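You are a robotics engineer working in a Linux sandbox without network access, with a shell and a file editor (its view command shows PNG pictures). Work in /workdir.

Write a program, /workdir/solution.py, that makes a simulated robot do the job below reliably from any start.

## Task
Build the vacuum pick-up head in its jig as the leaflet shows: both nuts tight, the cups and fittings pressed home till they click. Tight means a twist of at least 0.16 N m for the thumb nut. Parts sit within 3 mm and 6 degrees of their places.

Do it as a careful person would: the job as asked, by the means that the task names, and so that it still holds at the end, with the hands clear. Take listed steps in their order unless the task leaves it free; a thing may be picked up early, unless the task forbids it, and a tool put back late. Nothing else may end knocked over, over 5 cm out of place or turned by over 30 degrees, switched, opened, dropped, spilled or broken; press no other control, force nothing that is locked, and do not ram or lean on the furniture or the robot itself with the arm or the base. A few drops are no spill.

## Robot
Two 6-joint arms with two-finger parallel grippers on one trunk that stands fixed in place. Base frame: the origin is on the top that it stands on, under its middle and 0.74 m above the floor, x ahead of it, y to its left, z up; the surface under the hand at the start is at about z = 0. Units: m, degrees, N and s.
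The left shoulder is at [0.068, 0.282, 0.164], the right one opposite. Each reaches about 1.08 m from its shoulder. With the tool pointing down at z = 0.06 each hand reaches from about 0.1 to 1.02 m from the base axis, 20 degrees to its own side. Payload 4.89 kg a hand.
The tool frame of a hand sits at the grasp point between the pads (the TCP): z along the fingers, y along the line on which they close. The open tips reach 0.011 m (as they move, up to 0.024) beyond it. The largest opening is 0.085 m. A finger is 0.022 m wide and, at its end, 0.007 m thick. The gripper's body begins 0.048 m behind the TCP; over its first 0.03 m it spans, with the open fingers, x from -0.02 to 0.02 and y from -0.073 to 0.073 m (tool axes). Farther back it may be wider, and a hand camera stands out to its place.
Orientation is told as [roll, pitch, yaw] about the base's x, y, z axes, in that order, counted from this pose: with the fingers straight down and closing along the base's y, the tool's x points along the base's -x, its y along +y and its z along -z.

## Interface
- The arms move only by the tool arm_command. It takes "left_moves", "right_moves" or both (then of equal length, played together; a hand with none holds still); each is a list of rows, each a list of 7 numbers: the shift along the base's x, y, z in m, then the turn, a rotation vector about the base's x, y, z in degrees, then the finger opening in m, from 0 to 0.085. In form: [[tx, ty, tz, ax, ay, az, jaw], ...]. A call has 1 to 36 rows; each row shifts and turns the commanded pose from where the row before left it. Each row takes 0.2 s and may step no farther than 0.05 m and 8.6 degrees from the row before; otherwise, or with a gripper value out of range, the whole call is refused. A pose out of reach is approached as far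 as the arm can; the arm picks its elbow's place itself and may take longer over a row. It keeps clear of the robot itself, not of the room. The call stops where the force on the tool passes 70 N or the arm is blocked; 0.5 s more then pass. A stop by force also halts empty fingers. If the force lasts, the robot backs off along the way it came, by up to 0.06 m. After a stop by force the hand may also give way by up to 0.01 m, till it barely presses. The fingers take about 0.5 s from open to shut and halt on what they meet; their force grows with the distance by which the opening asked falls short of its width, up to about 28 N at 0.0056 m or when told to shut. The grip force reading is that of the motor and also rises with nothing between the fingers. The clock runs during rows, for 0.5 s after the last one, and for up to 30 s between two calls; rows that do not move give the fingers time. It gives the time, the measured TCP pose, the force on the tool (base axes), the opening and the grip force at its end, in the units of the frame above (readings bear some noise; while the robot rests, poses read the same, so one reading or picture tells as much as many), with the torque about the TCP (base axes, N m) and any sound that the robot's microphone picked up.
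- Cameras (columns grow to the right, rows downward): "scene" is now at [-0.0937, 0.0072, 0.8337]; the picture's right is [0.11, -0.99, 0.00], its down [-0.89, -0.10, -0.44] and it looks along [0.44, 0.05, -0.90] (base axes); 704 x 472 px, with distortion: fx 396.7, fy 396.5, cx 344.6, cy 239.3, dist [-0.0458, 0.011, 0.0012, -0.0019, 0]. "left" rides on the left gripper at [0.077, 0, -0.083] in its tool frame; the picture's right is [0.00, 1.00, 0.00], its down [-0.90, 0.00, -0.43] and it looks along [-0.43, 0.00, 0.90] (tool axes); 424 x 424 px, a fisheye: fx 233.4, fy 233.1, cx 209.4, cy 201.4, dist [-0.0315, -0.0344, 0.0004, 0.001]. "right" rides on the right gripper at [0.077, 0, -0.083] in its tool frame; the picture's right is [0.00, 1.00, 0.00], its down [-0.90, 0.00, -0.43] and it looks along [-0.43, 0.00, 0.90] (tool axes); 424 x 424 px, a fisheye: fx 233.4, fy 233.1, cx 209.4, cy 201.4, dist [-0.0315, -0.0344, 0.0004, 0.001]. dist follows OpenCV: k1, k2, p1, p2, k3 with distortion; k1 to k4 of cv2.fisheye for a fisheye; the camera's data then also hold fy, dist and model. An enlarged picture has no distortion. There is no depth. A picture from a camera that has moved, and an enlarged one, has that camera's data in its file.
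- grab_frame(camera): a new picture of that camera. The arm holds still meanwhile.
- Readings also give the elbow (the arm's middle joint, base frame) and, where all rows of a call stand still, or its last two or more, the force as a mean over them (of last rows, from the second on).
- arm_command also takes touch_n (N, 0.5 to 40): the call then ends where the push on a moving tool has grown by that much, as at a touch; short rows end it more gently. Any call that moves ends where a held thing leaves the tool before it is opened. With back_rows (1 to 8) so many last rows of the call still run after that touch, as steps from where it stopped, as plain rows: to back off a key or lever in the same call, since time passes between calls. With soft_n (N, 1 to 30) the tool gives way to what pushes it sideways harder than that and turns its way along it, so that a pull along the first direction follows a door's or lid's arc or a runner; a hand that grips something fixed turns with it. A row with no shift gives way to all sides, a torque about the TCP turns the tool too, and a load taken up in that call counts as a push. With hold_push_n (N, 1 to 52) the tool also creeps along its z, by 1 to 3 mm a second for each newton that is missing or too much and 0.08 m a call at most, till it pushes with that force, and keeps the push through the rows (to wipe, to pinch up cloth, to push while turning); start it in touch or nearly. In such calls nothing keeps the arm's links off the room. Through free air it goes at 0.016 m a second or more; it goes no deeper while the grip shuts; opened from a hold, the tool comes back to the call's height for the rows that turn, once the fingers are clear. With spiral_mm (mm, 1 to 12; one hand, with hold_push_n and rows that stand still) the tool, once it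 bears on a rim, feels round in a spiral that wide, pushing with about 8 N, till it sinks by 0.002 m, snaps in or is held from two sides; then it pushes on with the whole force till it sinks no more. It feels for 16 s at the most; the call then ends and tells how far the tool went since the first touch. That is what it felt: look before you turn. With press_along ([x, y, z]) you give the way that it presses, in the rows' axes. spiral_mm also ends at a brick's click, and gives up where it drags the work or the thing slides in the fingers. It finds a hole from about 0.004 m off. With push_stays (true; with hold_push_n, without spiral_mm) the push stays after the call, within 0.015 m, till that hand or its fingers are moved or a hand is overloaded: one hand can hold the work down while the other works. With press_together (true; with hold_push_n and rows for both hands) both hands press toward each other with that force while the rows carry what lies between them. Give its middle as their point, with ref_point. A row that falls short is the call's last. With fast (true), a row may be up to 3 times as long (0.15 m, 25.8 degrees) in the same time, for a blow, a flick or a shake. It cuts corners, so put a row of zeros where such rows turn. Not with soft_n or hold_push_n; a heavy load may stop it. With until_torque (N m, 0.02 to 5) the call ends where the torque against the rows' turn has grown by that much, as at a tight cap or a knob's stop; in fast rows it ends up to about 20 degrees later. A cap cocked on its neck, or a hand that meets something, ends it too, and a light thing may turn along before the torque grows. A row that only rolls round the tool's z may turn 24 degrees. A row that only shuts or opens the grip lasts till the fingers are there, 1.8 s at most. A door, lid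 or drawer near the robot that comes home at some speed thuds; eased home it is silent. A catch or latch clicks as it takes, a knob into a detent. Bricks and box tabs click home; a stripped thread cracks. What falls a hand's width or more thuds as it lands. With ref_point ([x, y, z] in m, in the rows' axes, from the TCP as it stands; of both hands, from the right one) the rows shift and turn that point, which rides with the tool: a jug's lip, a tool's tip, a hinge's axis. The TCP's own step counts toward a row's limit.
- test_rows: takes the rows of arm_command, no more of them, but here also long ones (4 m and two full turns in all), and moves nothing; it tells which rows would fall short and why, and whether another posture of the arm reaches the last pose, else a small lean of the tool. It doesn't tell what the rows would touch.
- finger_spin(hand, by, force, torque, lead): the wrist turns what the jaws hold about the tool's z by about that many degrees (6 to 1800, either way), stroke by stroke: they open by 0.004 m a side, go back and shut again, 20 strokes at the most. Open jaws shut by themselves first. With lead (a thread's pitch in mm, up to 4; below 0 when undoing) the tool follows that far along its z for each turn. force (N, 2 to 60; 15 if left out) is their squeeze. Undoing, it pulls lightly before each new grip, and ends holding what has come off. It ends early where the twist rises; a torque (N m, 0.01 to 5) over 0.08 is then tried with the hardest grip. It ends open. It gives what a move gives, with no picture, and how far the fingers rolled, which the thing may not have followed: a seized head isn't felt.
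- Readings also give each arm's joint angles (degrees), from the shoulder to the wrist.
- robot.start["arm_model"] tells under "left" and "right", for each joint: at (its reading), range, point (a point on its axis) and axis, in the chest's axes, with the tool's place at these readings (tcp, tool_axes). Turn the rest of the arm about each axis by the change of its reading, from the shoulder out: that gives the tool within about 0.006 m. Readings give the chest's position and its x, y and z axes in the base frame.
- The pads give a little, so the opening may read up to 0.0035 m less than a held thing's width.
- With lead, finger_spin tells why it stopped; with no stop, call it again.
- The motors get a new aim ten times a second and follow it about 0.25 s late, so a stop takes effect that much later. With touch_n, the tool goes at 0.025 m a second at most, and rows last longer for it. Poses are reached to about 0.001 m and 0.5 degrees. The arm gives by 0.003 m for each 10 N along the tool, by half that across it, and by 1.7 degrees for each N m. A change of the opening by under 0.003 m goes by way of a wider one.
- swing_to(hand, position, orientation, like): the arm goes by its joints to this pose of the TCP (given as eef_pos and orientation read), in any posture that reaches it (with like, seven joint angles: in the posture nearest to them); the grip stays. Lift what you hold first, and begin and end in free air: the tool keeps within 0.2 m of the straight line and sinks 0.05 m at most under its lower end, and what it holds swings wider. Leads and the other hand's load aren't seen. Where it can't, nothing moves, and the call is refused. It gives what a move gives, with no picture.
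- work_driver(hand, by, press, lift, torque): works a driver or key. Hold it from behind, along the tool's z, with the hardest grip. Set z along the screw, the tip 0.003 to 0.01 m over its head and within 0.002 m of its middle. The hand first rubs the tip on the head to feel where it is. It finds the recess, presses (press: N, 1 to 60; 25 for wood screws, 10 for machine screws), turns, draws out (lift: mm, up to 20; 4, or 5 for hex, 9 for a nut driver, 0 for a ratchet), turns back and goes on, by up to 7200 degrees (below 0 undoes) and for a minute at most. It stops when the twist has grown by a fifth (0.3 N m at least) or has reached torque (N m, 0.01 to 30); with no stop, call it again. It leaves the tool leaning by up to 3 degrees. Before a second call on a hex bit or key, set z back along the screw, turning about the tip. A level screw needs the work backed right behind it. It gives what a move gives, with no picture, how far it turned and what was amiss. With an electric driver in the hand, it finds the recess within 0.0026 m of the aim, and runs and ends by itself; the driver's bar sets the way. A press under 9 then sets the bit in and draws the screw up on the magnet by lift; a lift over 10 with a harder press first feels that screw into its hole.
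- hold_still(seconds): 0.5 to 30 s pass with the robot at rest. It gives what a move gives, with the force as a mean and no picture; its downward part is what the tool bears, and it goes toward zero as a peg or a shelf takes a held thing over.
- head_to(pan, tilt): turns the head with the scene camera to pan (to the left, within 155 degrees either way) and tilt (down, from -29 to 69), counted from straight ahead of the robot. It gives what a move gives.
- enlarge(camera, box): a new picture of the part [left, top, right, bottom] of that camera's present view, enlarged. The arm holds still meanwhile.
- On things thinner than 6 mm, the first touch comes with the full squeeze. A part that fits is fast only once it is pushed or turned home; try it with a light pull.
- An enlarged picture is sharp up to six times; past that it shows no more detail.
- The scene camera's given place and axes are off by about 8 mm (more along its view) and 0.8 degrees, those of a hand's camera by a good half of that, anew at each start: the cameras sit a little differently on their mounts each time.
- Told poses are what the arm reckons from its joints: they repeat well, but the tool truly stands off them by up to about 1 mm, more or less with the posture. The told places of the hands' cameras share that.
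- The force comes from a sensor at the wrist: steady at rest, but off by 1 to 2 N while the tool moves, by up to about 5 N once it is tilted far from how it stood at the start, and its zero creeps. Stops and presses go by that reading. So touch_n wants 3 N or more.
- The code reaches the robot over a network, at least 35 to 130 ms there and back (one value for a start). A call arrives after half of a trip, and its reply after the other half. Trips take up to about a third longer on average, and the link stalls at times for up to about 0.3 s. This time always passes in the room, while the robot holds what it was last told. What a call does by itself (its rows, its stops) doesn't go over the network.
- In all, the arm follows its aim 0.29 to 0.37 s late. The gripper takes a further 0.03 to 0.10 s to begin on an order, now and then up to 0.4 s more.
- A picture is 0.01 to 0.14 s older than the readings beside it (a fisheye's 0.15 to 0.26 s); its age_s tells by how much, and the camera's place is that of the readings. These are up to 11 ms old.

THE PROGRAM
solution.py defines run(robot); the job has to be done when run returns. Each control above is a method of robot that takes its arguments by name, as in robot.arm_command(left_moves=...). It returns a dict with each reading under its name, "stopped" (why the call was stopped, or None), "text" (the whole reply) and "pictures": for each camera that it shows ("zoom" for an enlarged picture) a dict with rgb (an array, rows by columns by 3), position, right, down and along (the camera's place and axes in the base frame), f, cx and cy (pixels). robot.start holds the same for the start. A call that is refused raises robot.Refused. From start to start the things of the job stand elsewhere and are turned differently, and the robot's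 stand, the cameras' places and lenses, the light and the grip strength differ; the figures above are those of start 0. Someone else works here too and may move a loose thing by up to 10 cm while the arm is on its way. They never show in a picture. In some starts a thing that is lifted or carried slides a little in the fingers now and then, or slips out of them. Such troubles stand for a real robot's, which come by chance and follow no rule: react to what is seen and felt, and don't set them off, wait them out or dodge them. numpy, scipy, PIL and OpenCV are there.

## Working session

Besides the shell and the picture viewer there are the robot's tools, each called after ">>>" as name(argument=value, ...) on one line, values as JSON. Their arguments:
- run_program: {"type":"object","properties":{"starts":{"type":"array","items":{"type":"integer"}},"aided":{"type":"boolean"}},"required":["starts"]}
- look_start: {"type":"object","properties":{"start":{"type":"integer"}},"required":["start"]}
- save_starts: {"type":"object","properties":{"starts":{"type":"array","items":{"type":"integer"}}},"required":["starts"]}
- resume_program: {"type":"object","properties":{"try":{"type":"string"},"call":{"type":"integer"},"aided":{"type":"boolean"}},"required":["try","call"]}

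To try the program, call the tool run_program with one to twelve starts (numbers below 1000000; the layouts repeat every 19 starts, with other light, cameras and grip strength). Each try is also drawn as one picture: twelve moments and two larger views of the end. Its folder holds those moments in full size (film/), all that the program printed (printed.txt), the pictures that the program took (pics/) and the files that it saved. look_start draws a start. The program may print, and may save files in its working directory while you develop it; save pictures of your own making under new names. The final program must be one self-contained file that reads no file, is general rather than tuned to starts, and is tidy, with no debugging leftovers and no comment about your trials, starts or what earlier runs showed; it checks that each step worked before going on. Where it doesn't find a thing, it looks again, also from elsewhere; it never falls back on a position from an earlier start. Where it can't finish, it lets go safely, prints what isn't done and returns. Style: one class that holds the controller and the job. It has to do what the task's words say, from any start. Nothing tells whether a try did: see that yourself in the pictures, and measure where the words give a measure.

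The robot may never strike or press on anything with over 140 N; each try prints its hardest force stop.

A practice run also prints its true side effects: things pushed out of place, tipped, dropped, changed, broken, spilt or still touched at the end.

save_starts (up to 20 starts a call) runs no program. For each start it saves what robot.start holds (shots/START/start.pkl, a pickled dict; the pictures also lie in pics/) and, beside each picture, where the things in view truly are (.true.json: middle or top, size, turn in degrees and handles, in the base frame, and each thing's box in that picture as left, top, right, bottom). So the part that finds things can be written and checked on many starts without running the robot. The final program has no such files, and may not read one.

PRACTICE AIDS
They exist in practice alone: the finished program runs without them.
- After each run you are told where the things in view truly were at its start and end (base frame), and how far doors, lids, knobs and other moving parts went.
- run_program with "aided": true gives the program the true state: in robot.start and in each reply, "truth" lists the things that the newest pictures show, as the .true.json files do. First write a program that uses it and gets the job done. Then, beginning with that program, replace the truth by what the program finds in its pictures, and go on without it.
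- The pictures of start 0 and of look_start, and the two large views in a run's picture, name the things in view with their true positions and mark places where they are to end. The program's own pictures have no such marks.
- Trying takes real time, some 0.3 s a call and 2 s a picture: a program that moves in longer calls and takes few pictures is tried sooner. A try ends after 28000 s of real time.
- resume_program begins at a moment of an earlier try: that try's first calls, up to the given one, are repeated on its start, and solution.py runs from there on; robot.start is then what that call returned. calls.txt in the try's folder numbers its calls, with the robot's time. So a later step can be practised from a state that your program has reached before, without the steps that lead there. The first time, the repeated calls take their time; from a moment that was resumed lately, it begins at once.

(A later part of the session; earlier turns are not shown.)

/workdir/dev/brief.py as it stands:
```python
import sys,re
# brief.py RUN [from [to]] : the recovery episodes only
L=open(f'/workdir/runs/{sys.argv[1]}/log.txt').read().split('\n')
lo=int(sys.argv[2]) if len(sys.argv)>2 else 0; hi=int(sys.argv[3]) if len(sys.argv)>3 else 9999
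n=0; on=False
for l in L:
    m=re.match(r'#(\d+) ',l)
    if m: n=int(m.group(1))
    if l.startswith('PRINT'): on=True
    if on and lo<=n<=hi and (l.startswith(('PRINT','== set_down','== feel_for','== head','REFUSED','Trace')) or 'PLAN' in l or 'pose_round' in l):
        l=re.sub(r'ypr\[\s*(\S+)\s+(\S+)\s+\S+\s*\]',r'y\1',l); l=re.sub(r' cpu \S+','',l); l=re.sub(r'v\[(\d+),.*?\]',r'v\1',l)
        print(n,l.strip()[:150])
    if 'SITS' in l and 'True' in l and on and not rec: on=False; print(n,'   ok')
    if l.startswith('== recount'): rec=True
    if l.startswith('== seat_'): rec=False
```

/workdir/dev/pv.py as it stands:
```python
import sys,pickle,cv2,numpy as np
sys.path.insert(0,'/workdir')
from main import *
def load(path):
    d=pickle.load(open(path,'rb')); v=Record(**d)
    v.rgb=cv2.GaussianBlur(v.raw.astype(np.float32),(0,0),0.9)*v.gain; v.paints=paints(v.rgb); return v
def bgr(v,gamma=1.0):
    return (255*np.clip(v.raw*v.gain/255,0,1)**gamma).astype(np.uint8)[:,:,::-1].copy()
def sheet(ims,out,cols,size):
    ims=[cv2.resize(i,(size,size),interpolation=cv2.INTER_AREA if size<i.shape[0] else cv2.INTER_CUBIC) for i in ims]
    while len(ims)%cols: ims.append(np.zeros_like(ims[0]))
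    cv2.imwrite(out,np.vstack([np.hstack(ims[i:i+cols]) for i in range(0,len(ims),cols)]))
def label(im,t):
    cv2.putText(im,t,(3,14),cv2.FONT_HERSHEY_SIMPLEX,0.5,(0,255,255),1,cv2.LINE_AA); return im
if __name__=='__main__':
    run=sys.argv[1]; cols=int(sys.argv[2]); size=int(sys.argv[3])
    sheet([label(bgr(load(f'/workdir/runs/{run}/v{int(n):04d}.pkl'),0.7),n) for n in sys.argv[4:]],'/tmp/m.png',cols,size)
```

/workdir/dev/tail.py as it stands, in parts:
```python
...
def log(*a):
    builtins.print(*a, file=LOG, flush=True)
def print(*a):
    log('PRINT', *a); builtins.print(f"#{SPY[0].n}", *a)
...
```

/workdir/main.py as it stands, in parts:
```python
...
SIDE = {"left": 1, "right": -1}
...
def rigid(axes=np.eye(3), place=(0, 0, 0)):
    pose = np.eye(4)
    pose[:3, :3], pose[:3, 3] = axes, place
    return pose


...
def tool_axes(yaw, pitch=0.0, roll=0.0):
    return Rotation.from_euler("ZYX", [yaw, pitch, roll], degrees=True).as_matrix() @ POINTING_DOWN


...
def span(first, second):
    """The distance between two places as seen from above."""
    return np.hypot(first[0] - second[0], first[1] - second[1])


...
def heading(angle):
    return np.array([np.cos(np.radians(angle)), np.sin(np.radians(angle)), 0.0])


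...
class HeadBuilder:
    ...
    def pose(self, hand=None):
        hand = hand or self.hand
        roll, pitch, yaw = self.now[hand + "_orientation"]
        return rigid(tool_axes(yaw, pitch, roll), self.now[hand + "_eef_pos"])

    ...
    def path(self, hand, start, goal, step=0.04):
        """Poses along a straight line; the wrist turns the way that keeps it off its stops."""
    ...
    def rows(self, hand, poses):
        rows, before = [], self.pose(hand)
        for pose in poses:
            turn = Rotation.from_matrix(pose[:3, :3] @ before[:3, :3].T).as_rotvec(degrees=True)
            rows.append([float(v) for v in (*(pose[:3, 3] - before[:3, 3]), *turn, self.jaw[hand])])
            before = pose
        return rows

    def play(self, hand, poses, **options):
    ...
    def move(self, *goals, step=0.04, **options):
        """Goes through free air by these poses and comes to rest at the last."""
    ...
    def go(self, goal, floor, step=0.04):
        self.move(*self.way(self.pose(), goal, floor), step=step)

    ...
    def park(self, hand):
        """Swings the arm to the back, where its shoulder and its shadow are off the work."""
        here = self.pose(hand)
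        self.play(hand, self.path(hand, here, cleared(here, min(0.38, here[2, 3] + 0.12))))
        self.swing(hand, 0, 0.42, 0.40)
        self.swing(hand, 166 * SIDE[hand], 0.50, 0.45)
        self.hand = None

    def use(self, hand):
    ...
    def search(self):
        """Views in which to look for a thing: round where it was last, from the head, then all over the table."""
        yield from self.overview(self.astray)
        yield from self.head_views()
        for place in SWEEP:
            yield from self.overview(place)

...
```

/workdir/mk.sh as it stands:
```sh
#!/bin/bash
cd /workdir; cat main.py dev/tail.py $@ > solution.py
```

```bash
cd /workdir; sed -n 274,296p runs/020_start28/log.txt | cut -c1-330; echo; sed -n 205,222p runs/020_start29/log.txt | cut -c1-330; echo; sed -n 408,432p runs/020_start29/log.txt | cut -c1-330
```

```text
#236 test right hand would fall short: row 4, 5, 6 (row 4: the arm would meet the other arm; short by 0.026 m and 0.0 de
#237 test right hand would fall short: row 3, 4, 5 (row 3: the arm would meet the other arm; short by 0.029 m and 0.0 de
#238 test right hand would fall short: row 4, 5, 6 (row 4: the arm would meet the other arm; short by 0.029 m and 0.0 de
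#239 test right hand would fall short: row 3, 4, 5 (row 3: the arm would meet the other arm; short by 0.026 m and 0.0 de
#240 test right hand would fall short: row 4, 5, 6 (row 4: the arm would meet the other arm; short by 0.026 m and 0.0 de
#241 test right hand would fall short: row 5, 6 (row 5: the arm would meet the other arm; short by 0.049 m and 0.0 degre
#242 test right hand would fall short: row 3, 4, 5 (row 3: the arm would meet the other arm; short by 0.023 m and 0.0 de
#243 test right hand would fall short: row 5, 6, 7 (row 5: the arm would meet the other arm; short by 0.026 m and 0.0 de
#244 test right hand would fall short: row 3, 4, 5 (row 3: the arm would meet the other arm; short by 0.004 m and 0.0 de
#245 test right hand would fall short: row 4, 5, 6 (row 4: the arm would meet the other arm; short by 0.004 m and 0.0 de
#246 test right hand would fall short: row 3, 4, 5 (row 3: the arm would meet the other arm; short by 0.04 m and 0.0 deg
#247 test right hand would fall short: row 5, 6, 7 (row 5: the arm would meet the other arm; short by 0.041 m and 0.0 de
#248 test right hand would fall short: row 3, 4, 5 (row 3: the arm would meet the other arm; short by 0.006 m and 0.0 de
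#249 test every row is in reach
   PLAN buffer at [108.3 326.0 10.0] ypr[70.6  0.   0. ]: right yaw 116 pitch -15 rest -15 final True open 26.0 cost -79 cpu 0.1
#250 t261.9 arm_ r n21 j26  -> [114.4, 314.0, 71.8] [0.0, -15.0, 115.8] F[-0.3, -0.5, 0.7] M[0.05, -0.07, 0.0] w26.0 g0.0 
#251 t263.2 arm_ r n3 j26  -> [114.6, 313.9, 68.9] [0.0, -15.0, 115.8] F[0.1, -0.8, 0.2] M[0.1, 0.01, -0.03] w26.0 g0.1 
#252 t265.9 arm_ r n10 j26 {'touch_n': 6} -> [113.5, 313.9, 67.9] [0.0, -15.0, 115.8] F[0.0, -0.7, -0.1] M[0.1, 0.01, -0.03] w26.0 g0.1 
#253 t266.9 arm_ r n1 j26  -> [116.8, 306.8, 93.1] [0.0, -15.1, 115.8] F[0.4, -0.4, -0.3] M[0.06, 0.08, -0.02] w26.0 g0.1 
PRINT buffer: the fingers met something on their way down
== get_clear
#254 t268.4 arm_ r n4 j26  -> [119.7, 300.1, 124.5] [0.0, -15.0, 115.8] F[-0.2, -1.0, -0.6] M[0.16, -0.02, -0.02] w26.0 g0.0 
== recount buffer

#184 test right hand would fall short: row 3, 4, 5 (row 3: the arm would meet the other arm; short by 0.021 m and 0.0 de
#185 test right hand would fall short: row 5, 6, 7 (row 5: the arm would meet the other arm; short by 0.021 m and 0.0 de
#186 test right hand would fall short: row 4, 5 (row 4: the arm would meet the other arm; short by 0.047 m and 0.0 degre
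#187 test right hand would fall short: row 5, 6 (row 5: the arm would meet the other arm; short by 0.048 m and 0.0 degre
#188 test right hand would fall short: row 3, 4, 5 (row 3: the arm would meet the other arm; short by 0.037 m and 0.0 de
#189 test right hand would fall short: row 5, 6, 7 (row 5: the arm would meet the other arm; short by 0.037 m and 0.0 de
#190 test right hand would fall short: row 4, 5 (row 4: the arm would meet the other arm; short by 0.048 m and 0.0 degre
#191 test every row is in reach
   PLAN buffer at [120.1 329.0 10.0] ypr[92.6  0.   0. ]: right yaw 123 pitch -15 rest -15 final True open 26.0 cost -80 cpu 0.1
#192 t173.2 arm_ r n21 j26  -> [127.7, 316.8, 72.1] [-0.2, -15.0, 122.7] F[-0.1, 0.2, 0.5] M[-0.02, -0.03, 0.03] w25.9 g0.1 
#193 t174.5 arm_ r n3 j26  -> [127.7, 317.7, 69.2] [-0.2, -15.0, 122.7] F[-0.3, 0.0, 0.4] M[0.01, -0.04, 0.02] w25.9 g0.0 
#194 t177.2 arm_ r n10 j26 {'touch_n': 6} -> [125.8, 320.2, 58.5] [-0.2, -15.0, 122.7] F[0.0, 0.0, 0.1] M[0.0, 0.02, 0.03] w25.9 g0.2 
#195 t178.2 arm_ r n1 j26  -> [127.9, 316.4, 74.1] [-0.2, -15.1, 122.7] F[-0.1, 0.0, -0.4] M[0.01, 0.0, 0.0] w25.9 g0.1 
PRINT buffer: the fingers met something on their way down
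== get_clear
#196 t179.9 arm_ r n5 j26  -> [135.4, 304.8, 126.3] [-0.2, -15.1, 122.7] F[-0.4, 0.4, -0.2] M[-0.02, -0.04, 0.0] w25.9 g0.0 
== recount buffer
#197 t186.0 arm_ r n27 j85  -> [225.1, 35.4, 132.7] [0.6, 0.1, -0.2] F[-1.1, 0.2, 0.6] M[-0.05, -0.14, 0.01] w85.2 g0.0 

#347 test right hand would fall short: row 3, 4, 5 (row 3: the arm would meet the other arm; short by 0.022 m and 0.0 de
#348 test right hand would fall short: row 5, 6 (row 5: the arm would meet the robot's body; short by 0.031 m and 0.0 de
#349 test right hand would fall short: row 5, 6, 7 (row 5: the arm would meet the other arm; short by 0.022 m and 0.0 de
#350 test right hand would fall short: row 4, 5, 6 (row 4: the arm would meet the other arm; short by 0.045 m and 0.0 de
#351 test right hand would fall short: row 4, 5 (row 4: the arm would meet the robot's body; short by 0.045 m and 0.0 de
#352 test right hand would fall short: row 6, 7, 8 (row 6: the arm would meet the other arm; short by 0.045 m and 0.0 de
#353 test right hand would fall short: row 3, 4, 5 (row 3: the arm would meet the other arm; short by 0.037 m and 0.0 de
#354 test right hand would fall short: row 6, 7 (row 6: the arm would meet the robot's body; short by 0.048 m and 0.0 de
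#355 test right hand would fall short: row 5, 6, 7 (row 5: the arm would meet the other arm; short by 0.038 m and 0.0 de
#356 test right hand would fall short: row 4, 5, 6 (row 4: the arm would meet the other arm; short by 0.038 m and 0.0 de
#357 test every row is in reach
   PLAN buffer at [120.1 328.7 10.0] ypr[152.1   0.    0. ]: right yaw 107 pitch -22 rest -22 final True open 26.0 cost -24 cpu 0.2
#358 t297.3 arm_ r n23 j26  -> [125.8, 310.4, 71.9] [0.0, -22.0, 107.4] F[-0.1, 1.2, 0.5] M[-0.18, 0.0, 0.05] w25.7 g0.0  stops so far: 1
#359 t298.6 arm_ r n3 j26  -> [125.3, 311.1, 69.5] [-0.3, -21.9, 107.2] F[0.0, 0.3, 0.0] M[-0.05, 0.02, 0.04] w25.7 g0.0  stops so far: 1
#360 t301.1 arm_ r n9 j26 {'touch_n': 6} -> [124.5, 313.8, 62.5] [-0.3, -21.9, 107.2] F[0.0, 1.0, 0.5] M[-0.15, 0.0, 0.04] w25.7 g0.1  stops so far: 1
#361 t302.0 arm_ r n1 j26  -> [126.6, 307.7, 78.5] [-0.3, -21.9, 107.2] F[0.7, 1.5, 0.0] M[-0.2, 0.12, 0.08] w25.7 g0.1  stops so far: 1
PRINT buffer: the fingers met something on their way down
PRINT GAVE UP ('buffer', -0.02, 0)
== get_clear
#362 t303.8 arm_ r n5 j26  -> [131.4, 289.5, 124.4] [-0.3, -21.9, 107.2] F[0.5, 1.0, 0.5] M[-0.16, 0.07, 0.04] w25.7 g0.0  stops so far: 1
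== overview
#363 test every row is in reach
#364 t307.2 arm_ r n13 j85  -> [159.1, 270.5, 220.6] [0.2, 0.0, 123.2] F[-0.3, -0.3, 0.4] M[0.04, -0.03, 0.01] w85.2 g0.0  stops so far: 1
   TRUTH 365 [('stem buffer', [0.12, 0.329, 0.018], -79.0, 0), ('stem buffer', [0.225, 0.094, 0.02], 168.0, 0), ('stem buffer', [0.138, 0.239, 0.018], -79.0, 0), ('stem buffer', [0.147, 0.194, 0.018], -79.0, 0)]
== seat_round ('buffer', 0.02, 0)
```

```bash
cd /workdir; cat > dev/x7.py <<'E'


import re
def experiment(b):
    for hand in SIDE: b.park(hand)
    b.use('right')
    foot = b.foot['left']
    for direction, dyaw, jaw in ((-60, 0, 0.026), (-60, 15, 0.026), (-60, 0, 0.019), (-15, 0, 0.026)):
        u = heading(direction); yaw = direction + 180 + dyaw
        b.jaw['right'] = jaw
        b.go(rigid(tool_axes(yaw), foot + 0.2 * u + (0, 0, 0.15)), 0.15)
        log('MAP', direction, dyaw, jaw)
        for pitch in (0, -8, -15, -22, -28, -33):
            out = []
            for z in (0.025, 0.04, 0.06, 0.08, 0.11):
                rs = np.r_[0.2, np.arange(0.15, 0.059, -0.003)]
                poses = [rigid(tool_axes(yaw, pitch), foot + r * u + (0, 0, z)) for r in rs]
                text = b.robot.r.test_rows(right_moves=b.rows('right', poses))['text']
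                m = re.search(r'row (\d+): the arm would meet the (\w+)', text)
                out.append(f"{rs[int(m.group(1)) - 1] * 1e3:.0f}{m.group(2)[0]}" if m else text[:40])
            log('MAP', pitch, out)
        log(text)
    direction = -60; u = heading(direction); yaw = direction + 180; b.jaw['right'] = 0.026
    for pitch, z in ((0, 0.06), (-15, 0.06), (-22, 0.06), (-33, 0.07), (-15, 0.025), (-22, 0.025)):
        b.go(rigid(tool_axes(yaw, pitch), foot + 0.16 * u + (0, 0, z)), 0.1)
        poses = [rigid(tool_axes(yaw, pitch), foot + r * u + (0, 0, z)) for r in np.arange(0.157, 0.085, -0.003)]
        b.play('right', poses, touch_n=6)
        log('REAL', pitch, z, span(b.pose()[:3, 3], foot), b.now['text'][-400:])
        b.move(rigid(tool_axes(yaw, pitch), foot + 0.16 * u + (0, 0, z)))
E
./mk.sh dev/x7.py; python3 - <<'E'
import json,glob,numpy as np
for s in (3,13,14,11):
    t=json.load(open(glob.glob(f'/workdir/shots/{s}/pics/*scene.true.json')[0]))['things']
    print(s,[(th['name'][:10],np.round(np.array(th['centre'][:2])*1e3).astype(int).tolist()) for th in t if th['centre'][1]>0.15])
E
```

```text
3 [('vacuum man', [470, 241]), ('stem buffe', [295, 401]), ('cup stem', [337, 370]), ('stem buffe', [268, 363]), ('cup stem', [310, 333]), ('stem buffe', [241, 326]), ('cup stem', [283, 296]), ('stem buffe', [214, 289]), ('cup stem', [256, 258])]
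13 [('vacuum man', [470, 262]), ('stem buffe', [222, 409]), ('cup stem', [272, 394]), ('stem buffe', [208, 365]), ('cup stem', [258, 350]), ('stem buffe', [195, 321]), ('cup stem', [245, 306]), ('stem buffe', [182, 277]), ('cup stem', [232, 262])]
14 [('vacuum man', [415, 318]), ('stem buffe', [244, 363]), ('cup stem', [294, 349]), ('stem buffe', [232, 318]), ('cup stem', [283, 305]), ('stem buffe', [221, 274]), ('cup stem', [271, 260]), ('stem buffe', [209, 229]), ('cup stem', [259, 216])]
11 [('vacuum man', [456, 171]), ('stem buffe', [289, 422]), ('cup stem', [331, 391]), ('stem buffe', [262, 384]), ('cup stem', [304, 354]), ('stem buffe', [234, 347]), ('cup stem', [276, 317]), ('stem buffe', [207, 310]), ('cup stem', [249, 280])]
```

>>> run_program(starts=[14])

```text
start 14: the program ran to its end; ended at 108 s after 152 calls; force stops 0; side effects: none; picture: runs/021_start14/film.png
truly, at the start (base frame, m): vacuum manifold middle [0.415, 0.318, 0.021], turned -114.0 degrees; cover plate middle [0.364, -0.258, 0.017], turned -100.0 degrees; stem buffer middle [0.244, 0.363, 0.018], turned -105.0 degrees; cup stem middle [0.294, 0.349, 0.028], turned -105.0 degrees; stem buffer middle [0.232, 0.318, 0.018], turned -105.0 degrees; cup stem middle [0.283, 0.305, 0.028], turned -105.0 degrees; stem buffer middle [0.221, 0.274, 0.018], turned -105.0 degrees; cup stem middle [0.271, 0.26, 0.028], turned -105.0 degrees; stem buffer middle [0.209, 0.229, 0.018], turned -105.0 degrees; cup stem middle [0.259, 0.216, 0.028], turned -105.0 degrees; suction cup middle [0.15, -0.164, 0.022], turned -116.0 degrees; suction cup middle [0.129, -0.206, 0.022], turned -116.0 degrees; suction cup middle [0.109, -0.247, 0.022], turned -116.0 degrees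; suction cup middle [0.089, -0.288, 0.022], turned -116.0 degrees; air fitting middle [0.156, -0.27, 0.021], turned -116.0 degrees; air fitting middle [0.196, -0.187, 0.021], turned -116.0 degrees
truly, at the end (base frame, m): vacuum manifold middle [0.415, 0.318, 0.021], turned -114.0 degrees; cover plate middle [0.364, -0.258, 0.017], turned -100.0 degrees; stem buffer middle [0.244, 0.363, 0.018], turned -105.0 degrees; cup stem middle [0.294, 0.349, 0.028], turned -105.0 degrees; stem buffer middle [0.232, 0.318, 0.018], turned -105.0 degrees; cup stem middle [0.283, 0.305, 0.028], turned -105.0 degrees; stem buffer middle [0.221, 0.274, 0.018], turned -105.0 degrees; cup stem middle [0.271, 0.26, 0.028], turned -105.0 degrees; stem buffer middle [0.209, 0.229, 0.018], turned -105.0 degrees; cup stem middle [0.259, 0.216, 0.028], turned -105.0 degrees; suction cup middle [0.15, -0.164, 0.022], turned -116.0 degrees; suction cup middle [0.129, -0.206, 0.022], turned -116.0 degrees; suction cup middle [0.109, -0.247, 0.022], turned -116.0 degrees; suction cup middle [0.089, -0.288, 0.022], turned -116.0 degrees; air fitting middle [0.156, -0.27, 0.021], turned -116.0 degrees; air fitting middle [0.196, -0.187, 0.021], turned -116.0 degrees
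#32 Not in place: 1 manifold, 4 buffer, 4 stem, 1 cover, 2 nut, 2 fitting, 1 sensor, 1 silencer, 4 cup.
```

```bash
cd /workdir; grep -E "^(MAP|REAL|right hand|every)" runs/021_start14/log.txt | cut -c1-330; grep -E "touch_n" runs/021_start14/log.txt | cut -c1-400
```

```text
MAP -60 0 0.026
MAP 0 ['126o', '129o', '129o', '126o', '117o']
MAP -8 ['111o', '114o', '114o', '114o', '105o']
MAP -15 ['108r', '114r', '117r', '117r', '93o']
MAP -22 ['108r', '114r', '117r', '117r', '78o']
MAP -28 ['108r', '114r', '120r', '120r', '75o']
MAP -33 ['108r', '117r', '120r', '120r', '78o']
right hand would fall short: row 26, 27, 28, 29, 30, 31, 32 (row 26: the arm would meet the other arm; short by 0.003 m and 0.0 degrees; no clear posture reaches the last pose from here)
MAP -60 15 0.026
MAP 0 ['129o', '129o', '129o', '129o', '120o']
MAP -8 ['114o', '117o', '120o', '117o', '108o']
MAP -15 ['114r', '117r', '120r', '120r', '96o']
MAP -22 ['111r', '117r', '123r', '123r', '84o']
MAP -28 ['111r', '120r', '126r', '126r', '81o']
MAP -33 ['111r', '120r', '126r', '126r', '81o']
right hand would fall short: row 25, 26, 27, 28, 29, 30, 31, 32 (row 25: the arm would meet the other arm; short by 0.004 m and 0.0 degrees; no clear posture reaches the last pose from here)
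MAP -60 0 0.019
MAP 0 ['126o', '126o', '126o', '126o', '117o']
MAP -8 ['111o', '114o', '114o', '114o', '105o']
MAP -15 ['108r', '114r', '117r', '117r', '90o']
MAP -22 ['108r', '114r', '120r', '120r', '78o']
MAP -28 ['108r', '117r', '120r', '120r', '75o']
MAP -33 ['108r', '117r', '123r', '123r', '78o']
right hand would fall short: row 26, 27, 28, 29, 30, 31, 32 (row 26: the arm would meet the other arm; short by 0.004 m and 0.0 degrees; no clear posture reaches the last pose from here)
MAP -15 0 0.026
MAP 0 ['129o', '132o', '132o', '132o', '132o']
MAP -8 ['114o', '117o', '117o', '120o', '117o']
MAP -15 ['105o', '108o', '111o', '111o', '105o']
MAP -22 ['105r', '111r', '114r', '114r', '93o']
MAP -28 ['102r', '111r', '117r', '117r', '81o']
MAP -33 ['102r', '114r', '117r', '117r', '81o']
right hand would fall short: row 25, 26, 27, 28, 29, 30, 31, 32 (row 25: the arm would meet the other arm; short by 0.004 m and 0.0 degrees; no clear posture reaches the last pose from here)
REAL 0 0.06 0.13154029800787287  78.7, 118.5, 89.7, -45.6]
right hand out of reach, approached as far as the arm can: row 11 (row 11: the arm would meet the other arm; short by 0.003 m and 0.0 degrees)
REAL -15 0.06 0.1207362828647627  135.5, 78.7, -48.0]
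right hand out of reach, approached as far as the arm can: row 15 (row 15: the arm would meet the robot's body; short by 0.003 m and 0.0 degrees)
REAL -22 0.06 0.12316655390161729  143.8, 72.8, -48.8]
right hand out of reach, approached as far as the arm can: row 14 (row 14: the arm would meet the robot's body; short by 0.003 m and 0.0 degrees)
REAL -33 0.07 0.12583362030872353 , 155.3, 64.1, -49.4]
right hand out of reach, approached as far as the arm can: row 13 (row 13: the arm would meet the robot's body; short by 0.003 m and 0.0 degrees)
REAL -15 0.025 0.15743090547919747 right_elbow: [0.1461, -0.1809, 0.5049]
REAL -22 0.025 0.1600947844247276 
#14 t71.9 arm_ r n24 j26 {'touch_n': 6} -> [125.5, 306.0, 60.0] [0.3, -0.2, 119.8] F[0.0, -0.4, 0.3] M[0.07, 0.0, 0.0] w26.4 g0.0  right hand out of reach, approached as far as the arm can: row 11 (row 11: the arm would meet the other arm; short by 0.003 m and 0.0 degrees)
#17 t80.3 arm_ r n24 j26 {'touch_n': 6} -> [120.0, 315.3, 60.3] [0.0, -15.1, 120.1] F[-0.2, -0.5, 0.6] M[0.02, -0.02, -0.06] w26.4 g0.1  right hand out of reach, approached as far as the arm can: row 15 (row 15: the arm would meet the robot's body; short by 0.003 m and 0.0 degrees)
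#20 t86.8 arm_ r n24 j26 {'touch_n': 6} -> [120.7, 312.9, 59.6] [0.1, -22.2, 120.0] F[0.1, -1.0, 0.0] M[0.08, 0.05, -0.08] w26.4 g0.0  right hand out of reach, approached as far as the arm can: row 14 (row 14: the arm would meet the robot's body; short by 0.003 m and 0.0 degrees)
#23 t93.2 arm_ r n24 j26 {'touch_n': 6} -> [122.4, 310.8, 69.3] [-0.2, -32.7, 120.3] F[0.2, -1.1, 0.4] M[0.02, 0.06, -0.1] w26.4 g0.0  right hand out of reach, approached as far as the arm can: row 13 (row 13: the arm would meet the robot's body; short by 0.003 m and 0.0 degrees)
#26 t99.1 arm_ r n24 j26 {'touch_n': 6} -> [139.0, 283.9, 25.8] [-0.1, -15.0, 120.0] F[-0.5, -0.4, 1.0] M[0.03, 0.02, -0.06] w26.4 g0.0 stopped in row 3 (right hand): TOUCH
#29 t103.1 arm_ r n24 j26 {'touch_n': 6} -> [140.0, 281.4, 26.2] [-0.2, -21.9, 120.2] F[-0.4, 0.4, 1.7] M[-0.02, 0.08, -0.06] w26.4 g0.3 stopped in row 3 (right hand): TOUCH
```

```bash
cd /workdir; cat > dev/x7.py <<'E'


import re
def scan(b, centre, direction, dyaw, pitches, zs, flip=0):
    u = heading(direction); yaw = direction + 180 + dyaw + flip
    b.jaw[b.hand] = 0.026
    b.go(rigid(tool_axes(yaw), centre + 0.2 * u + (0, 0, 0.15)), 0.15)
    log('MAP', b.hand, centre, direction, dyaw, flip)
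    for pitch in pitches:
        out = []
        for z in zs:
            rs = np.r_[0.2, np.arange(0.135, 0.066, -0.002)]
            poses = [rigid(tool_axes(yaw, pitch), centre + r * u + (0, 0, z)) for r in rs]
            text = b.robot.r.test_rows(right_moves=b.rows('right', poses))['text']
            m = re.search(r'row (\d+): (?:the arm would meet the )?(\w+).*?short by ([\d.]+)', text)
            out.append(f"{rs[int(m.group(1)) - 1] * 1e3 + float(m.group(3)) * 1e3:.0f}{m.group(2)[0]}" if m else text[:10])
        log('MAP', pitch, out)
def experiment(b):
    for hand in SIDE: b.park(hand)
    b.use('right')
    zs = (0.025, 0.033, 0.041, 0.05, 0.06, 0.08)
    scan(b, np.zeros(3), -30, 0, (0, -8, -15, -22), zs)
    scan(b, np.zeros(3), 40, 0, (0, -8, -15, -22), zs)
    scan(b, b.foot['left'], -63, 0, (-8, -15, -22), zs)
    scan(b, b.foot['left'], -63, -15, (-15,), zs)
    scan(b, b.foot['left'], -90, 0, (-15,), zs)
    scan(b, b.foot['left'], -30, 0, (-15,), zs)
    scan(b, b.foot['left'], -63, 0, (30, 45, 60), zs, 180)
E
./mk.sh dev/x7.py; cat dev/t_survey.py
```

```text
import sys; sys.path.insert(0,'/workdir/dev')
from pv import *
import glob,json,time
for run in sorted(glob.glob('/workdir/runs/01[23]_start*')):
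    fs=sorted(glob.glob(run+'/v*.pkl'))[:3]
    views=[load(f) for f in fs]
    if views[0].camera!='scene': print(run,'no'); continue
    b=HeadBuilder.__new__(HeadBuilder); b.foot={'left':np.array([.068,.282,0]),'right':np.array([.068,-.282,0])}
    st=pickle.load(open(f"/workdir/shots/{int(run.split('start')[1])%19}/start.pkl",'rb'))
    chest=np.array(st['chest position']); b.foot={h:(chest+st['arm_model'][h]['point'][0])*[1,1,0] for h in SIDE}
    b.head_views=lambda: views
    t=time.time(); b.survey()
    print(run[14:],{k:len(v) for k,v in b.seen.items()},round(time.time()-t,1))
```

>>> run_program(starts=[14])

```text
start 14: the program ran to its end; ended at 82 s after 118 calls; force stops 0; side effects: none; picture: runs/022_start14/film.png
truly, at the start (base frame, m): vacuum manifold middle [0.415, 0.318, 0.021], turned -114.0 degrees; cover plate middle [0.364, -0.258, 0.017], turned -100.0 degrees; stem buffer middle [0.244, 0.363, 0.018], turned -105.0 degrees; cup stem middle [0.294, 0.349, 0.028], turned -105.0 degrees; stem buffer middle [0.232, 0.318, 0.018], turned -105.0 degrees; cup stem middle [0.283, 0.305, 0.028], turned -105.0 degrees; stem buffer middle [0.221, 0.274, 0.018], turned -105.0 degrees; cup stem middle [0.271, 0.26, 0.028], turned -105.0 degrees; stem buffer middle [0.209, 0.229, 0.018], turned -105.0 degrees; cup stem middle [0.259, 0.216, 0.028], turned -105.0 degrees; suction cup middle [0.15, -0.164, 0.022], turned -116.0 degrees; suction cup middle [0.129, -0.206, 0.022], turned -116.0 degrees; suction cup middle [0.109, -0.247, 0.022], turned -116.0 degrees; suction cup middle [0.089, -0.288, 0.022], turned -116.0 degrees; air fitting middle [0.156, -0.27, 0.021], turned -116.0 degrees; air fitting middle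 [0.196, -0.187, 0.021], turned -116.0 degrees
truly, at the end (base frame, m): vacuum manifold middle [0.415, 0.318, 0.021], turned -114.0 degrees; cover plate middle [0.364, -0.258, 0.017], turned -100.0 degrees; stem buffer middle [0.244, 0.363, 0.018], turned -105.0 degrees; cup stem middle [0.294, 0.349, 0.028], turned -105.0 degrees; stem buffer middle [0.232, 0.318, 0.018], turned -105.0 degrees; cup stem middle [0.283, 0.305, 0.028], turned -105.0 degrees; stem buffer middle [0.221, 0.274, 0.018], turned -105.0 degrees; cup stem middle [0.271, 0.26, 0.028], turned -105.0 degrees; stem buffer middle [0.209, 0.229, 0.018], turned -105.0 degrees; cup stem middle [0.259, 0.216, 0.028], turned -105.0 degrees; suction cup middle [0.15, -0.164, 0.022], turned -116.0 degrees; suction cup middle [0.129, -0.206, 0.022], turned -116.0 degrees; suction cup middle [0.109, -0.247, 0.022], turned -116.0 degrees; suction cup middle [0.089, -0.288, 0.022], turned -116.0 degrees; air fitting middle [0.156, -0.27, 0.021], turned -116.0 degrees; air fitting middle [0.196, -0.187, 0.021], turned -116.0 degrees
#16 Not in place: 1 manifold, 4 buffer, 4 stem, 1 cover, 2 nut, 2 fitting, 1 sensor, 1 silencer, 4 cup.
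```

```bash
cd /workdir; grep -E "^(MAP|Trace|.*Error)" runs/022_start14/log.txt | cut -c1-200; ls runs/007_start9/pics; python3 - <<'E'
import json,glob,numpy as np
# complete each board from the pockets that are in view
for s in range(19):
    P=[]
    for f in glob.glob(f'/workdir/shots/{s}/pics/*.true.json'):
        P+=[(t['name'],tuple(t['centre'][:2]),t['yaw']) for t in json.load(open(f))['things']]
    P=set(P); print(s,len(P),end='; ')
E
```

```text
MAP right [0. 0. 0.] -30 0 0
MAP 0 ['every row ', 'every row ', 'every row ', 'every row ', 'every row ', 'every row ']
MAP -8 ['every row ', 'every row ', 'every row ', 'every row ', 'every row ', 'every row ']
MAP -15 ['every row ', 'every row ', 'every row ', 'every row ', 'every row ', 'every row ']
MAP -22 ['every row ', 'every row ', 'every row ', '70r', '70r', 'every row ']
MAP right [0. 0. 0.] 40 0 0
MAP 0 ['every row ', 'every row ', 'every row ', 'every row ', 'every row ', 'every row ']
MAP -8 ['every row ', 'every row ', 'every row ', 'every row ', 'every row ', 'every row ']
MAP -15 ['every row ', 'every row ', 'every row ', 'every row ', 'every row ', 'every row ']
MAP -22 ['every row ', 'every row ', 'every row ', '71r', '71r', 'every row ']
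MAP right [0.0597 0.4199 0.    ] -63 0 0
MAP -8 ['115o', '116o', '118o', '119o', '119o', '118o']
MAP -15 ['113r', '115r', '117r', '120r', '121r', '121r']
MAP -22 ['112r', '116r', '119r', '123r', '123r', '123r']
MAP right [0.0597 0.4199 0.    ] -63 -15 0
MAP -15 ['112r', '114r', '117r', '119r', '120r', '120r']
MAP right [0.0597 0.4199 0.    ] -90 0 0
MAP -15 ['110r', '112r', '114r', '117r', '118r', '118r']
MAP right [0.0597 0.4199 0.    ] -30 0 0
MAP -15 ['109r', '111r', '113r', '116r', '117r', '117r']
MAP right [0.0597 0.4199 0.    ] -63 0 180
MAP 30 ['112o', '117r', '121r', '125r', '125r', '125r']
MAP 45 ['112r', '120r', '128r', '128r', '128r', '128r']
MAP 60 ['113r', '127r', '130r', '130r', '130r', '128r']
000_left.json
000_left.png
000_right.json
000_right.png
000_scene.json
000_scene.png
009_scene.json
009_scene.png
010_left.json
010_left.png
011_right.json
011_right.png
013_scene.json
013_scene.png
015_scene.json
015_scene.png
017_scene.json
017_scene.png
018_zoom.json
018_zoom.png
019_zoom.json
019_zoom.png
024_zoom.json
024_zoom.png
025_zoom.json
025_zoom.png
028_zoom.json
028_zoom.png
029_zoom.json
029_zoom.png
031_zoom.json
031_zoom.png
032_right.json
032_right.png
034_right.json
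034_right.png
044_zoom.json
044_zoom.png
045_zoom.json
045_zoom.png
047_zoom.json
047_zoom.png
048_zoom.json
048_zoom.png
050_zoom.json
050_zoom.png
051_left.json
051_left.png
054_left.json
054_left.png
0 16; 1 16; 2 16; 3 16; 4 16; 5 16; 6 16; 7 16; 8 16; 9 16; 10 16; 11 16; 12 16; 13 16; 14 16; 15 16; 16 16; 17 16; 18 16; 
```

```bash
cd /workdir; python3 dev/brief.py 020_start27 440 620 | head -40; grep -n -A34 "PRINT nut: DROPPED" runs/020_start27/log.txt | head -60 | cut -c1-220
```

```text
103    ok
198    ok
311    ok
456 pose_round v451 nut near [380.  59.  20.] -> [380.4 60.9 0.5] y-155.3 lean 0
458 PLAN nut at [380.4 60.9 0.5] y-155.3: right yaw -5 pitch 0 rest 0 final True open 34.0 cost -143
479    ok
490 PRINT nut: DROPPED at [226. -64.  75.]
503 pose_round v498 nut near [263. -50.  20.] -> [264.0 -49.8 8.1] y-145.7 lean 0
503 PRINT nut: there is no way to grip it
516 pose_round v511 nut near [263. -50.  20.] -> [264.0 -49.8 7.8] y-157.3 lean 0
516 PRINT nut: there is no way to grip it
529 pose_round v524 nut near [263. -49.  20.] -> [263.8 -50.1 8.2] y-168.8 lean 0
529 PRINT nut: there is no way to grip it
542 pose_round v537 nut near [263. -49.  20.] -> [263.9 -49.8 8.0] y-155.7 lean 0
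542 PRINT nut: there is no way to grip it
542 PRINT GAVE UP ('nut', 0.1, 0)
574 PLAN fitting at [224.0 -292.4 6.0] y61.2: left yaw -29 pitch 0 rest 0 final True open 28.0 cost -141
589    ok
706    ok
796    ok
834    ok
679:PRINT nut: DROPPED at [226. -64.  75.]
680-== get_clear
681-#491 t931.7 arm_ r n1 j5  -> [226.4, -63.8, 103.3] [0.2, -0.3, 0.2] F[0.6, 0.8, 0.7] M[-0.11, 0.08, -0.02] w6.0 g0.1 
682-#492 t933.1 arm_ r n4 j5  -> [226.4, -64.4, 125.5] [0.2, -0.3, 0.2] F[0.2, 0.5, 0.3] M[-0.09, 0.02, -0.01] w6.0 g0.1 
683-== seat_round ('nut', 0.1, 0)
684-== hunt nut
685-== overview
686-#493 test every row is in reach
687-#494 t936.5 arm_ r n13 j85  -> [225.8, -63.6, 219.9] [-0.1, 0.1, 45.0] F[0.6, 1.0, 0.3] M[-0.13, 0.08, -0.04] w85.3 g0.0 
688-   fit v[495] outline share 0.23 pose [226.3 -63.3 49.6] ypr[0.1 0.  0. ] delta [0.7 0.8 9.6] ypr[-0.  0.  0.]
689-   SITS v495 ('nut', 0.1, 0) False 0.0
690-== close_views
691-#496 test every row is in reach
692-#497 t939.2 arm_ r n9 j85  -> [252.0, -60.6, 106.2] [-0.2, 0.1, 42.5] F[0.1, 1.2, 0.9] M[-0.17, 0.0, 0.0] w85.3 g0.1 
693-#499 test every row is in reach
694-#500 t942.6 arm_ r n13 j85  -> [249.0, -48.7, 105.5] [0.0, 0.0, -7.3] F[0.5, 0.2, 0.7] M[-0.03, 0.05, -0.01] w85.3 g0.0 
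695-#502 test every row is in reach
696-#503 t947.3 arm_ r n19 j85  -> [263.1, -65.0, 106.2] [-0.1, -0.1, 92.5] F[0.4, 1.3, 1.0] M[-0.2, 0.08, -0.03] w85.3 g0.1 
697-   fit v[498, 501, 504] board_outline share 0.00 pose [261.3 328.4 14.0] ypr[63.7  0.   0. ] delta [0.0 -0.0 0.0] ypr[-0.  0.  0.]
698-   fit v[498, 501, 504] board_outline share 0.00 pose [211.4 -259.5 14.0] ypr[61.2  0.   0. ] delta [0.0 0.0 0.0] ypr[0. 0. 0.]
699-   pose_round v[498, 501, 504] nut near [263. -50.  20.] -> [264.0 -49.8 8.1] ypr[-145.7    0.     0. ] lean 0 cpu 1.8
700-PRINT nut: there is no way to grip it
701-== get_clear
702-#505 t954.1 arm_ r n3 j85  -> [263.1, -65.1, 125.0] [-0.1, -0.1, 92.5] F[0.1, 0.7, 0.0] M[-0.09, -0.01, -0.03] w85.3 g0.0 
703-== seat_round ('nut', 0.1, 0)
704-== hunt nut
705-== overview
706-#506 test every row is in reach
707-#507 t957.6 arm_ r n14 j85  -> [263.4, -50.3, 220.2] [0.0, 0.0, 42.9] F[0.8, 0.4, 0.2] M[-0.05, 0.1, -0.03] w85.3 g0.0 
708-   fit v[508] outline share 0.12 pose [225.9 -66.1 31.2] ypr[0.1 0.  0. ] delta [0.3 -2.0 -8.8] ypr[-0.  0.  0.]
709-   SITS v508 ('nut', 0.1, 0) False 0.0
710-== close_views
711-#509 test every row is in reach
712-#510 t960.3 arm_ r n9 j85  -> [251.6, -59.5, 106.3] [0.0, 0.0, 42.9] F[0.5, 0.7, 0.7] M[-0.09, 0.04, 0.0] w85.3 g0.0 
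713-#512 test every row is in reach
```

```bash
cd /workdir; grep TRUTH runs/020_start2[6789]/log.txt | cut -c1-330; python3 - <<'E'
import sys; sys.path.insert(0,'/workdir/dev')
from pv import *
import glob
def near(run,n):
    fs=sorted(glob.glob(f'/workdir/runs/{run}/v*.pkl')); return min(fs,key=lambda f:abs(int(f[-8:-4])-n))
ims=[]
for run,n in (('020_start27',498),('020_start27',501),('020_start26',604),('020_start28',1280),('020_start29',840),('020_start29',845)):
    f=near(run,n); ims.append(label(bgr(load(f),0.7),run[-2:]+' '+f[-8:-4]))
sheet(ims,'/tmp/m.png',3,420)
E
python3 dev/brief.py 020_start26 580 680;  python3 dev/brief.py 020_start28 1260 1500 | head -20; python3 dev/brief.py 020_start29 820 1000 | head -20; python3 dev/brief.py 020_start30 | grep -A12 silencer | head -30
```

```text
runs/020_start26/log.txt:   TRUTH 637 [('air fitting', [0.254, 0.088, 0.041], -89.0, 0), ('air fitting', [0.512, 0.097, 0.008], -155.0, 90)]
runs/020_start27/log.txt:   TRUTH 547 []
runs/020_start28/log.txt:   TRUTH 431 [('stem buffer', [0.109, 0.326, 0.018], -100.0, 0), ('stem buffer', [0.226, 0.055, 0.02], 146.0, 0), ('stem buffer', [0.226, 0.015, 0.02], -172.0, 0), ('stem buffer', [0.226, 0.094, 0.02], -100.0, 0)]
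runs/020_start28/log.txt:   TRUTH 820 [('stem buffer', [0.107, 0.328, 0.018], -99.0, 0), ('cup stem', [0.225, 0.056, 0.046], 123.0, 0), ('cup stem', [0.225, 0.016, 0.046], 85.0, 0), ('cup stem', [0.225, -0.024, 0.03], -102.0, 0), ('cup stem', [0.225, 0.095, 0.046], -103.0, 0)]
runs/020_start28/log.txt:   TRUTH 1482 [('vacuum sensor', [0.255, 0.018, 0.043], -24.0, 90)]
runs/020_start28/log.txt:   TRUTH 1836 [('cup stem', [0.225, 0.095, 0.046], -102.0, 0), ('suction cup', [0.225, 0.095, 0.068], -104.0, 0), ('suction cup', [0.225, 0.055, 0.068], -34.0, 0), ('suction cup', [0.225, 0.015, 0.068], 31.0, 0), ('suction cup', [0.225, -0.025, 0.052], 31.0, 0)]
runs/020_start29/log.txt:   TRUTH 365 [('stem buffer', [0.12, 0.329, 0.018], -79.0, 0), ('stem buffer', [0.225, 0.094, 0.02], 168.0, 0), ('stem buffer', [0.138, 0.239, 0.018], -79.0, 0), ('stem buffer', [0.147, 0.194, 0.018], -79.0, 0)]
runs/020_start29/log.txt:   TRUTH 728 [('stem buffer', [0.12, 0.329, 0.018], -79.0, 0), ('cup stem', [0.226, 0.095, 0.046], 135.0, 0), ('stem buffer', [0.226, 0.095, 0.02], 168.0, 0), ('cup stem', [0.18, 0.294, 0.028], -79.0, 0), ('stem buffer', [0.225, -0.025, 0.02], -79.0, 0), ('cup stem', [0.189, 0.249, 0.028], -79.0, 0), ('s
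runs/020_start29/log.txt:   TRUTH 1119 [('stem buffer', [0.12, 0.329, 0.018], -79.0, 0), ('cup stem', [0.226, 0.095, 0.046], 135.0, 0), ('stem buffer', [0.226, 0.095, 0.02], 168.0, 0), ('cup stem', [0.225, 0.015, 0.046], 124.0, 0), ('stem buffer', [0.225, -0.025, 0.02], -79.0, 0), ('cup stem', [0.218, 0.027, 0.052], -81.0, 0), (
runs/020_start29/log.txt:   TRUTH 1353 [('cover plate', [0.247, 0.023, 0.037], -89.0, 0)]
156    ok
303    ok
448    ok
495    ok
586 pose_round v581 fitting near [ 361. -141.   20.] -> [360.1 -140.4 0.3] y124.5 lean 0
588 PLAN fitting at [360.1 -140.4 0.3] y124.5: left yaw -25 pitch 0 rest 0 final True open 28.0 cost -141
595 PRINT fitting: it slipped out of the fingers
606 pose_round v601 fitting near [495. 108.  20.] -> [518.1 84.4 7.7] y115.6 lean 90
606 PRINT fitting: there is no way to grip it
619 pose_round v614 fitting near [502. 108.  20.] -> [517.9 84.3 8.4] y-65. lean 91
619 PRINT fitting: there is no way to grip it
632 pose_round v627 fitting near [502. 108.  20.] -> [517.9 84.3 7.9] y115.4 lean 90
632 PRINT fitting: there is no way to grip it
632 PRINT GAVE UP ('fitting', -0.018, 0.029)
638 PLAN sensor at [225.4 -315.4 6.0] y73.5: left yaw -1 pitch 0 rest 0 final True open 30.0 cost -144
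647 PRINT sensor: DROPPED at [ 235. -197.   76.]
658 pose_round v653 sensor near [ 230. -236.   20.] -> [232.1 -239.3 14.4] y-148.9 lean 0
660 PLAN sensor at [232.1 -239.3 14.4] y-148.9: left yaw 31 pitch 0 rest 0 final True open 30.0 cost -141
674    ok
713    ok
860    ok
134    ok
448    ok
938    ok
985    ok
1082    ok
1189    ok
1258    ok
1269 PRINT sensor: DROPPED at [256.  17.  55.]
1273 == head_views
1322 PRINT sensor: it is nowhere to be seen
1325 == head_views
1374 PRINT sensor: it is nowhere to be seen
1377 == head_views
1426 PRINT sensor: it is nowhere to be seen
1429 == head_views
1478 PRINT sensor: it is nowhere to be seen
1478 PRINT GAVE UP ('sensor', 0.018, 0.029)
1488 PLAN silencer at [229.1 -240.1 6.0] y77.: left yaw -13 pitch 0 rest 0 final True open 27.6 cost -143
1497 PRINT silencer: DROPPED at [253. -44.  76.]
1576    ok
407    ok
525    ok
817    ok
828 PRINT stem: DROPPED at [225. -24.  76.]
841 pose_round v836 stem near [228.  62.  20.] -> None
841 == head_views
874 pose_round v869 stem near [208.  28.  20.] -> None
899 PRINT stem: it is nowhere to be seen
913 pose_round v908 stem near [228.  63.  20.] -> None
913 == head_views
946 pose_round v941 stem near [207.  28.  20.] -> None
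971 PRINT stem: it is nowhere to be seen
985 pose_round v980 stem near [228.  63.  20.] -> None
985 == head_views
749 PRINT silencer: DROPPED at [213. -74.  79.]
760 pose_round v755 silencer near [ 383. -205.   20.] -> [403.2 -196.1 8.4] y54.1 lean 91
762 PLAN silencer at [403.2 -196.1 8.4] y54.1: left yaw 54 pitch -33 rest 58 final False open 27.6 cost -55
765 PRINT silencer: the fingers met something on their way down
777 pose_round v772 silencer near [ 389. -211.   20.] -> [403.0 -196.1 8.6] y54.1 lean 91
779 PLAN silencer at [403.0 -196.1 8.6] y54.1: left yaw 54 pitch -33 rest 58 final False open 27.6 cost -55
782 PRINT silencer: the fingers met something on their way down
794 pose_round v789 silencer near [ 388. -210.   20.] -> [403.0 -196.0 8.6] y54.2 lean 91
796 PLAN silencer at [403.0 -196.0 8.6] y54.2: left yaw 54 pitch -33 rest 58 final False open 27.6 cost -55
799 PRINT silencer: the fingers met something on their way down
811 pose_round v806 silencer near [ 389. -211.   20.] -> [403.0 -196.0 8.8] y54.3 lean 92
813 PLAN silencer at [403.0 -196.0 8.8] y54.3: left yaw 54 pitch -33 rest 59 final False open 27.6 cost -45
817 == set_down
840 pose_round v835 silencer near [ 382. -222.   20.] -> [380.5 -219.7 -0.2] y130.7 lean 0
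842 PLAN silencer at [380.5 -219.7 -0.2] y130.7: left yaw -19 pitch 0 rest 0 final True open 27.6 cost -142
857    ok
887 PRINT cup: DROPPED at [185. -29.  91.]
898 pose_round v893 cup near [172. -62.  20.] -> [170.2 -62.2 -0.2] y30.6 lean 0
900 PLAN cup at [170.2 -62.2 -0.2] y30.6: left yaw 166 pitch 0 rest 0 final True open 32.5 cost -138
914    ok
942 PRINT cup: DROPPED at [208. -93.  92.]
953 pose_round v948 cup near [ 233. -122.   20.] -> [235.9 -126.1 22.8] y136.3 lean 180
955 PLAN cup at [235.9 -126.1 22.8] y136.3: left yaw 30 pitch -28 rest 62 final False open 32.5 cost 218
959 == set_down
979 pose_round v974 cup near [ 318. -215.   20.] -> [324.6 -206.2 10.5] y63.1 lean 91
981 PLAN cup at [324.6 -206.2 10.5] y63.1: left yaw 63 pitch -33 rest 58 final False open 32.5 cost -54
985 == set_down
```

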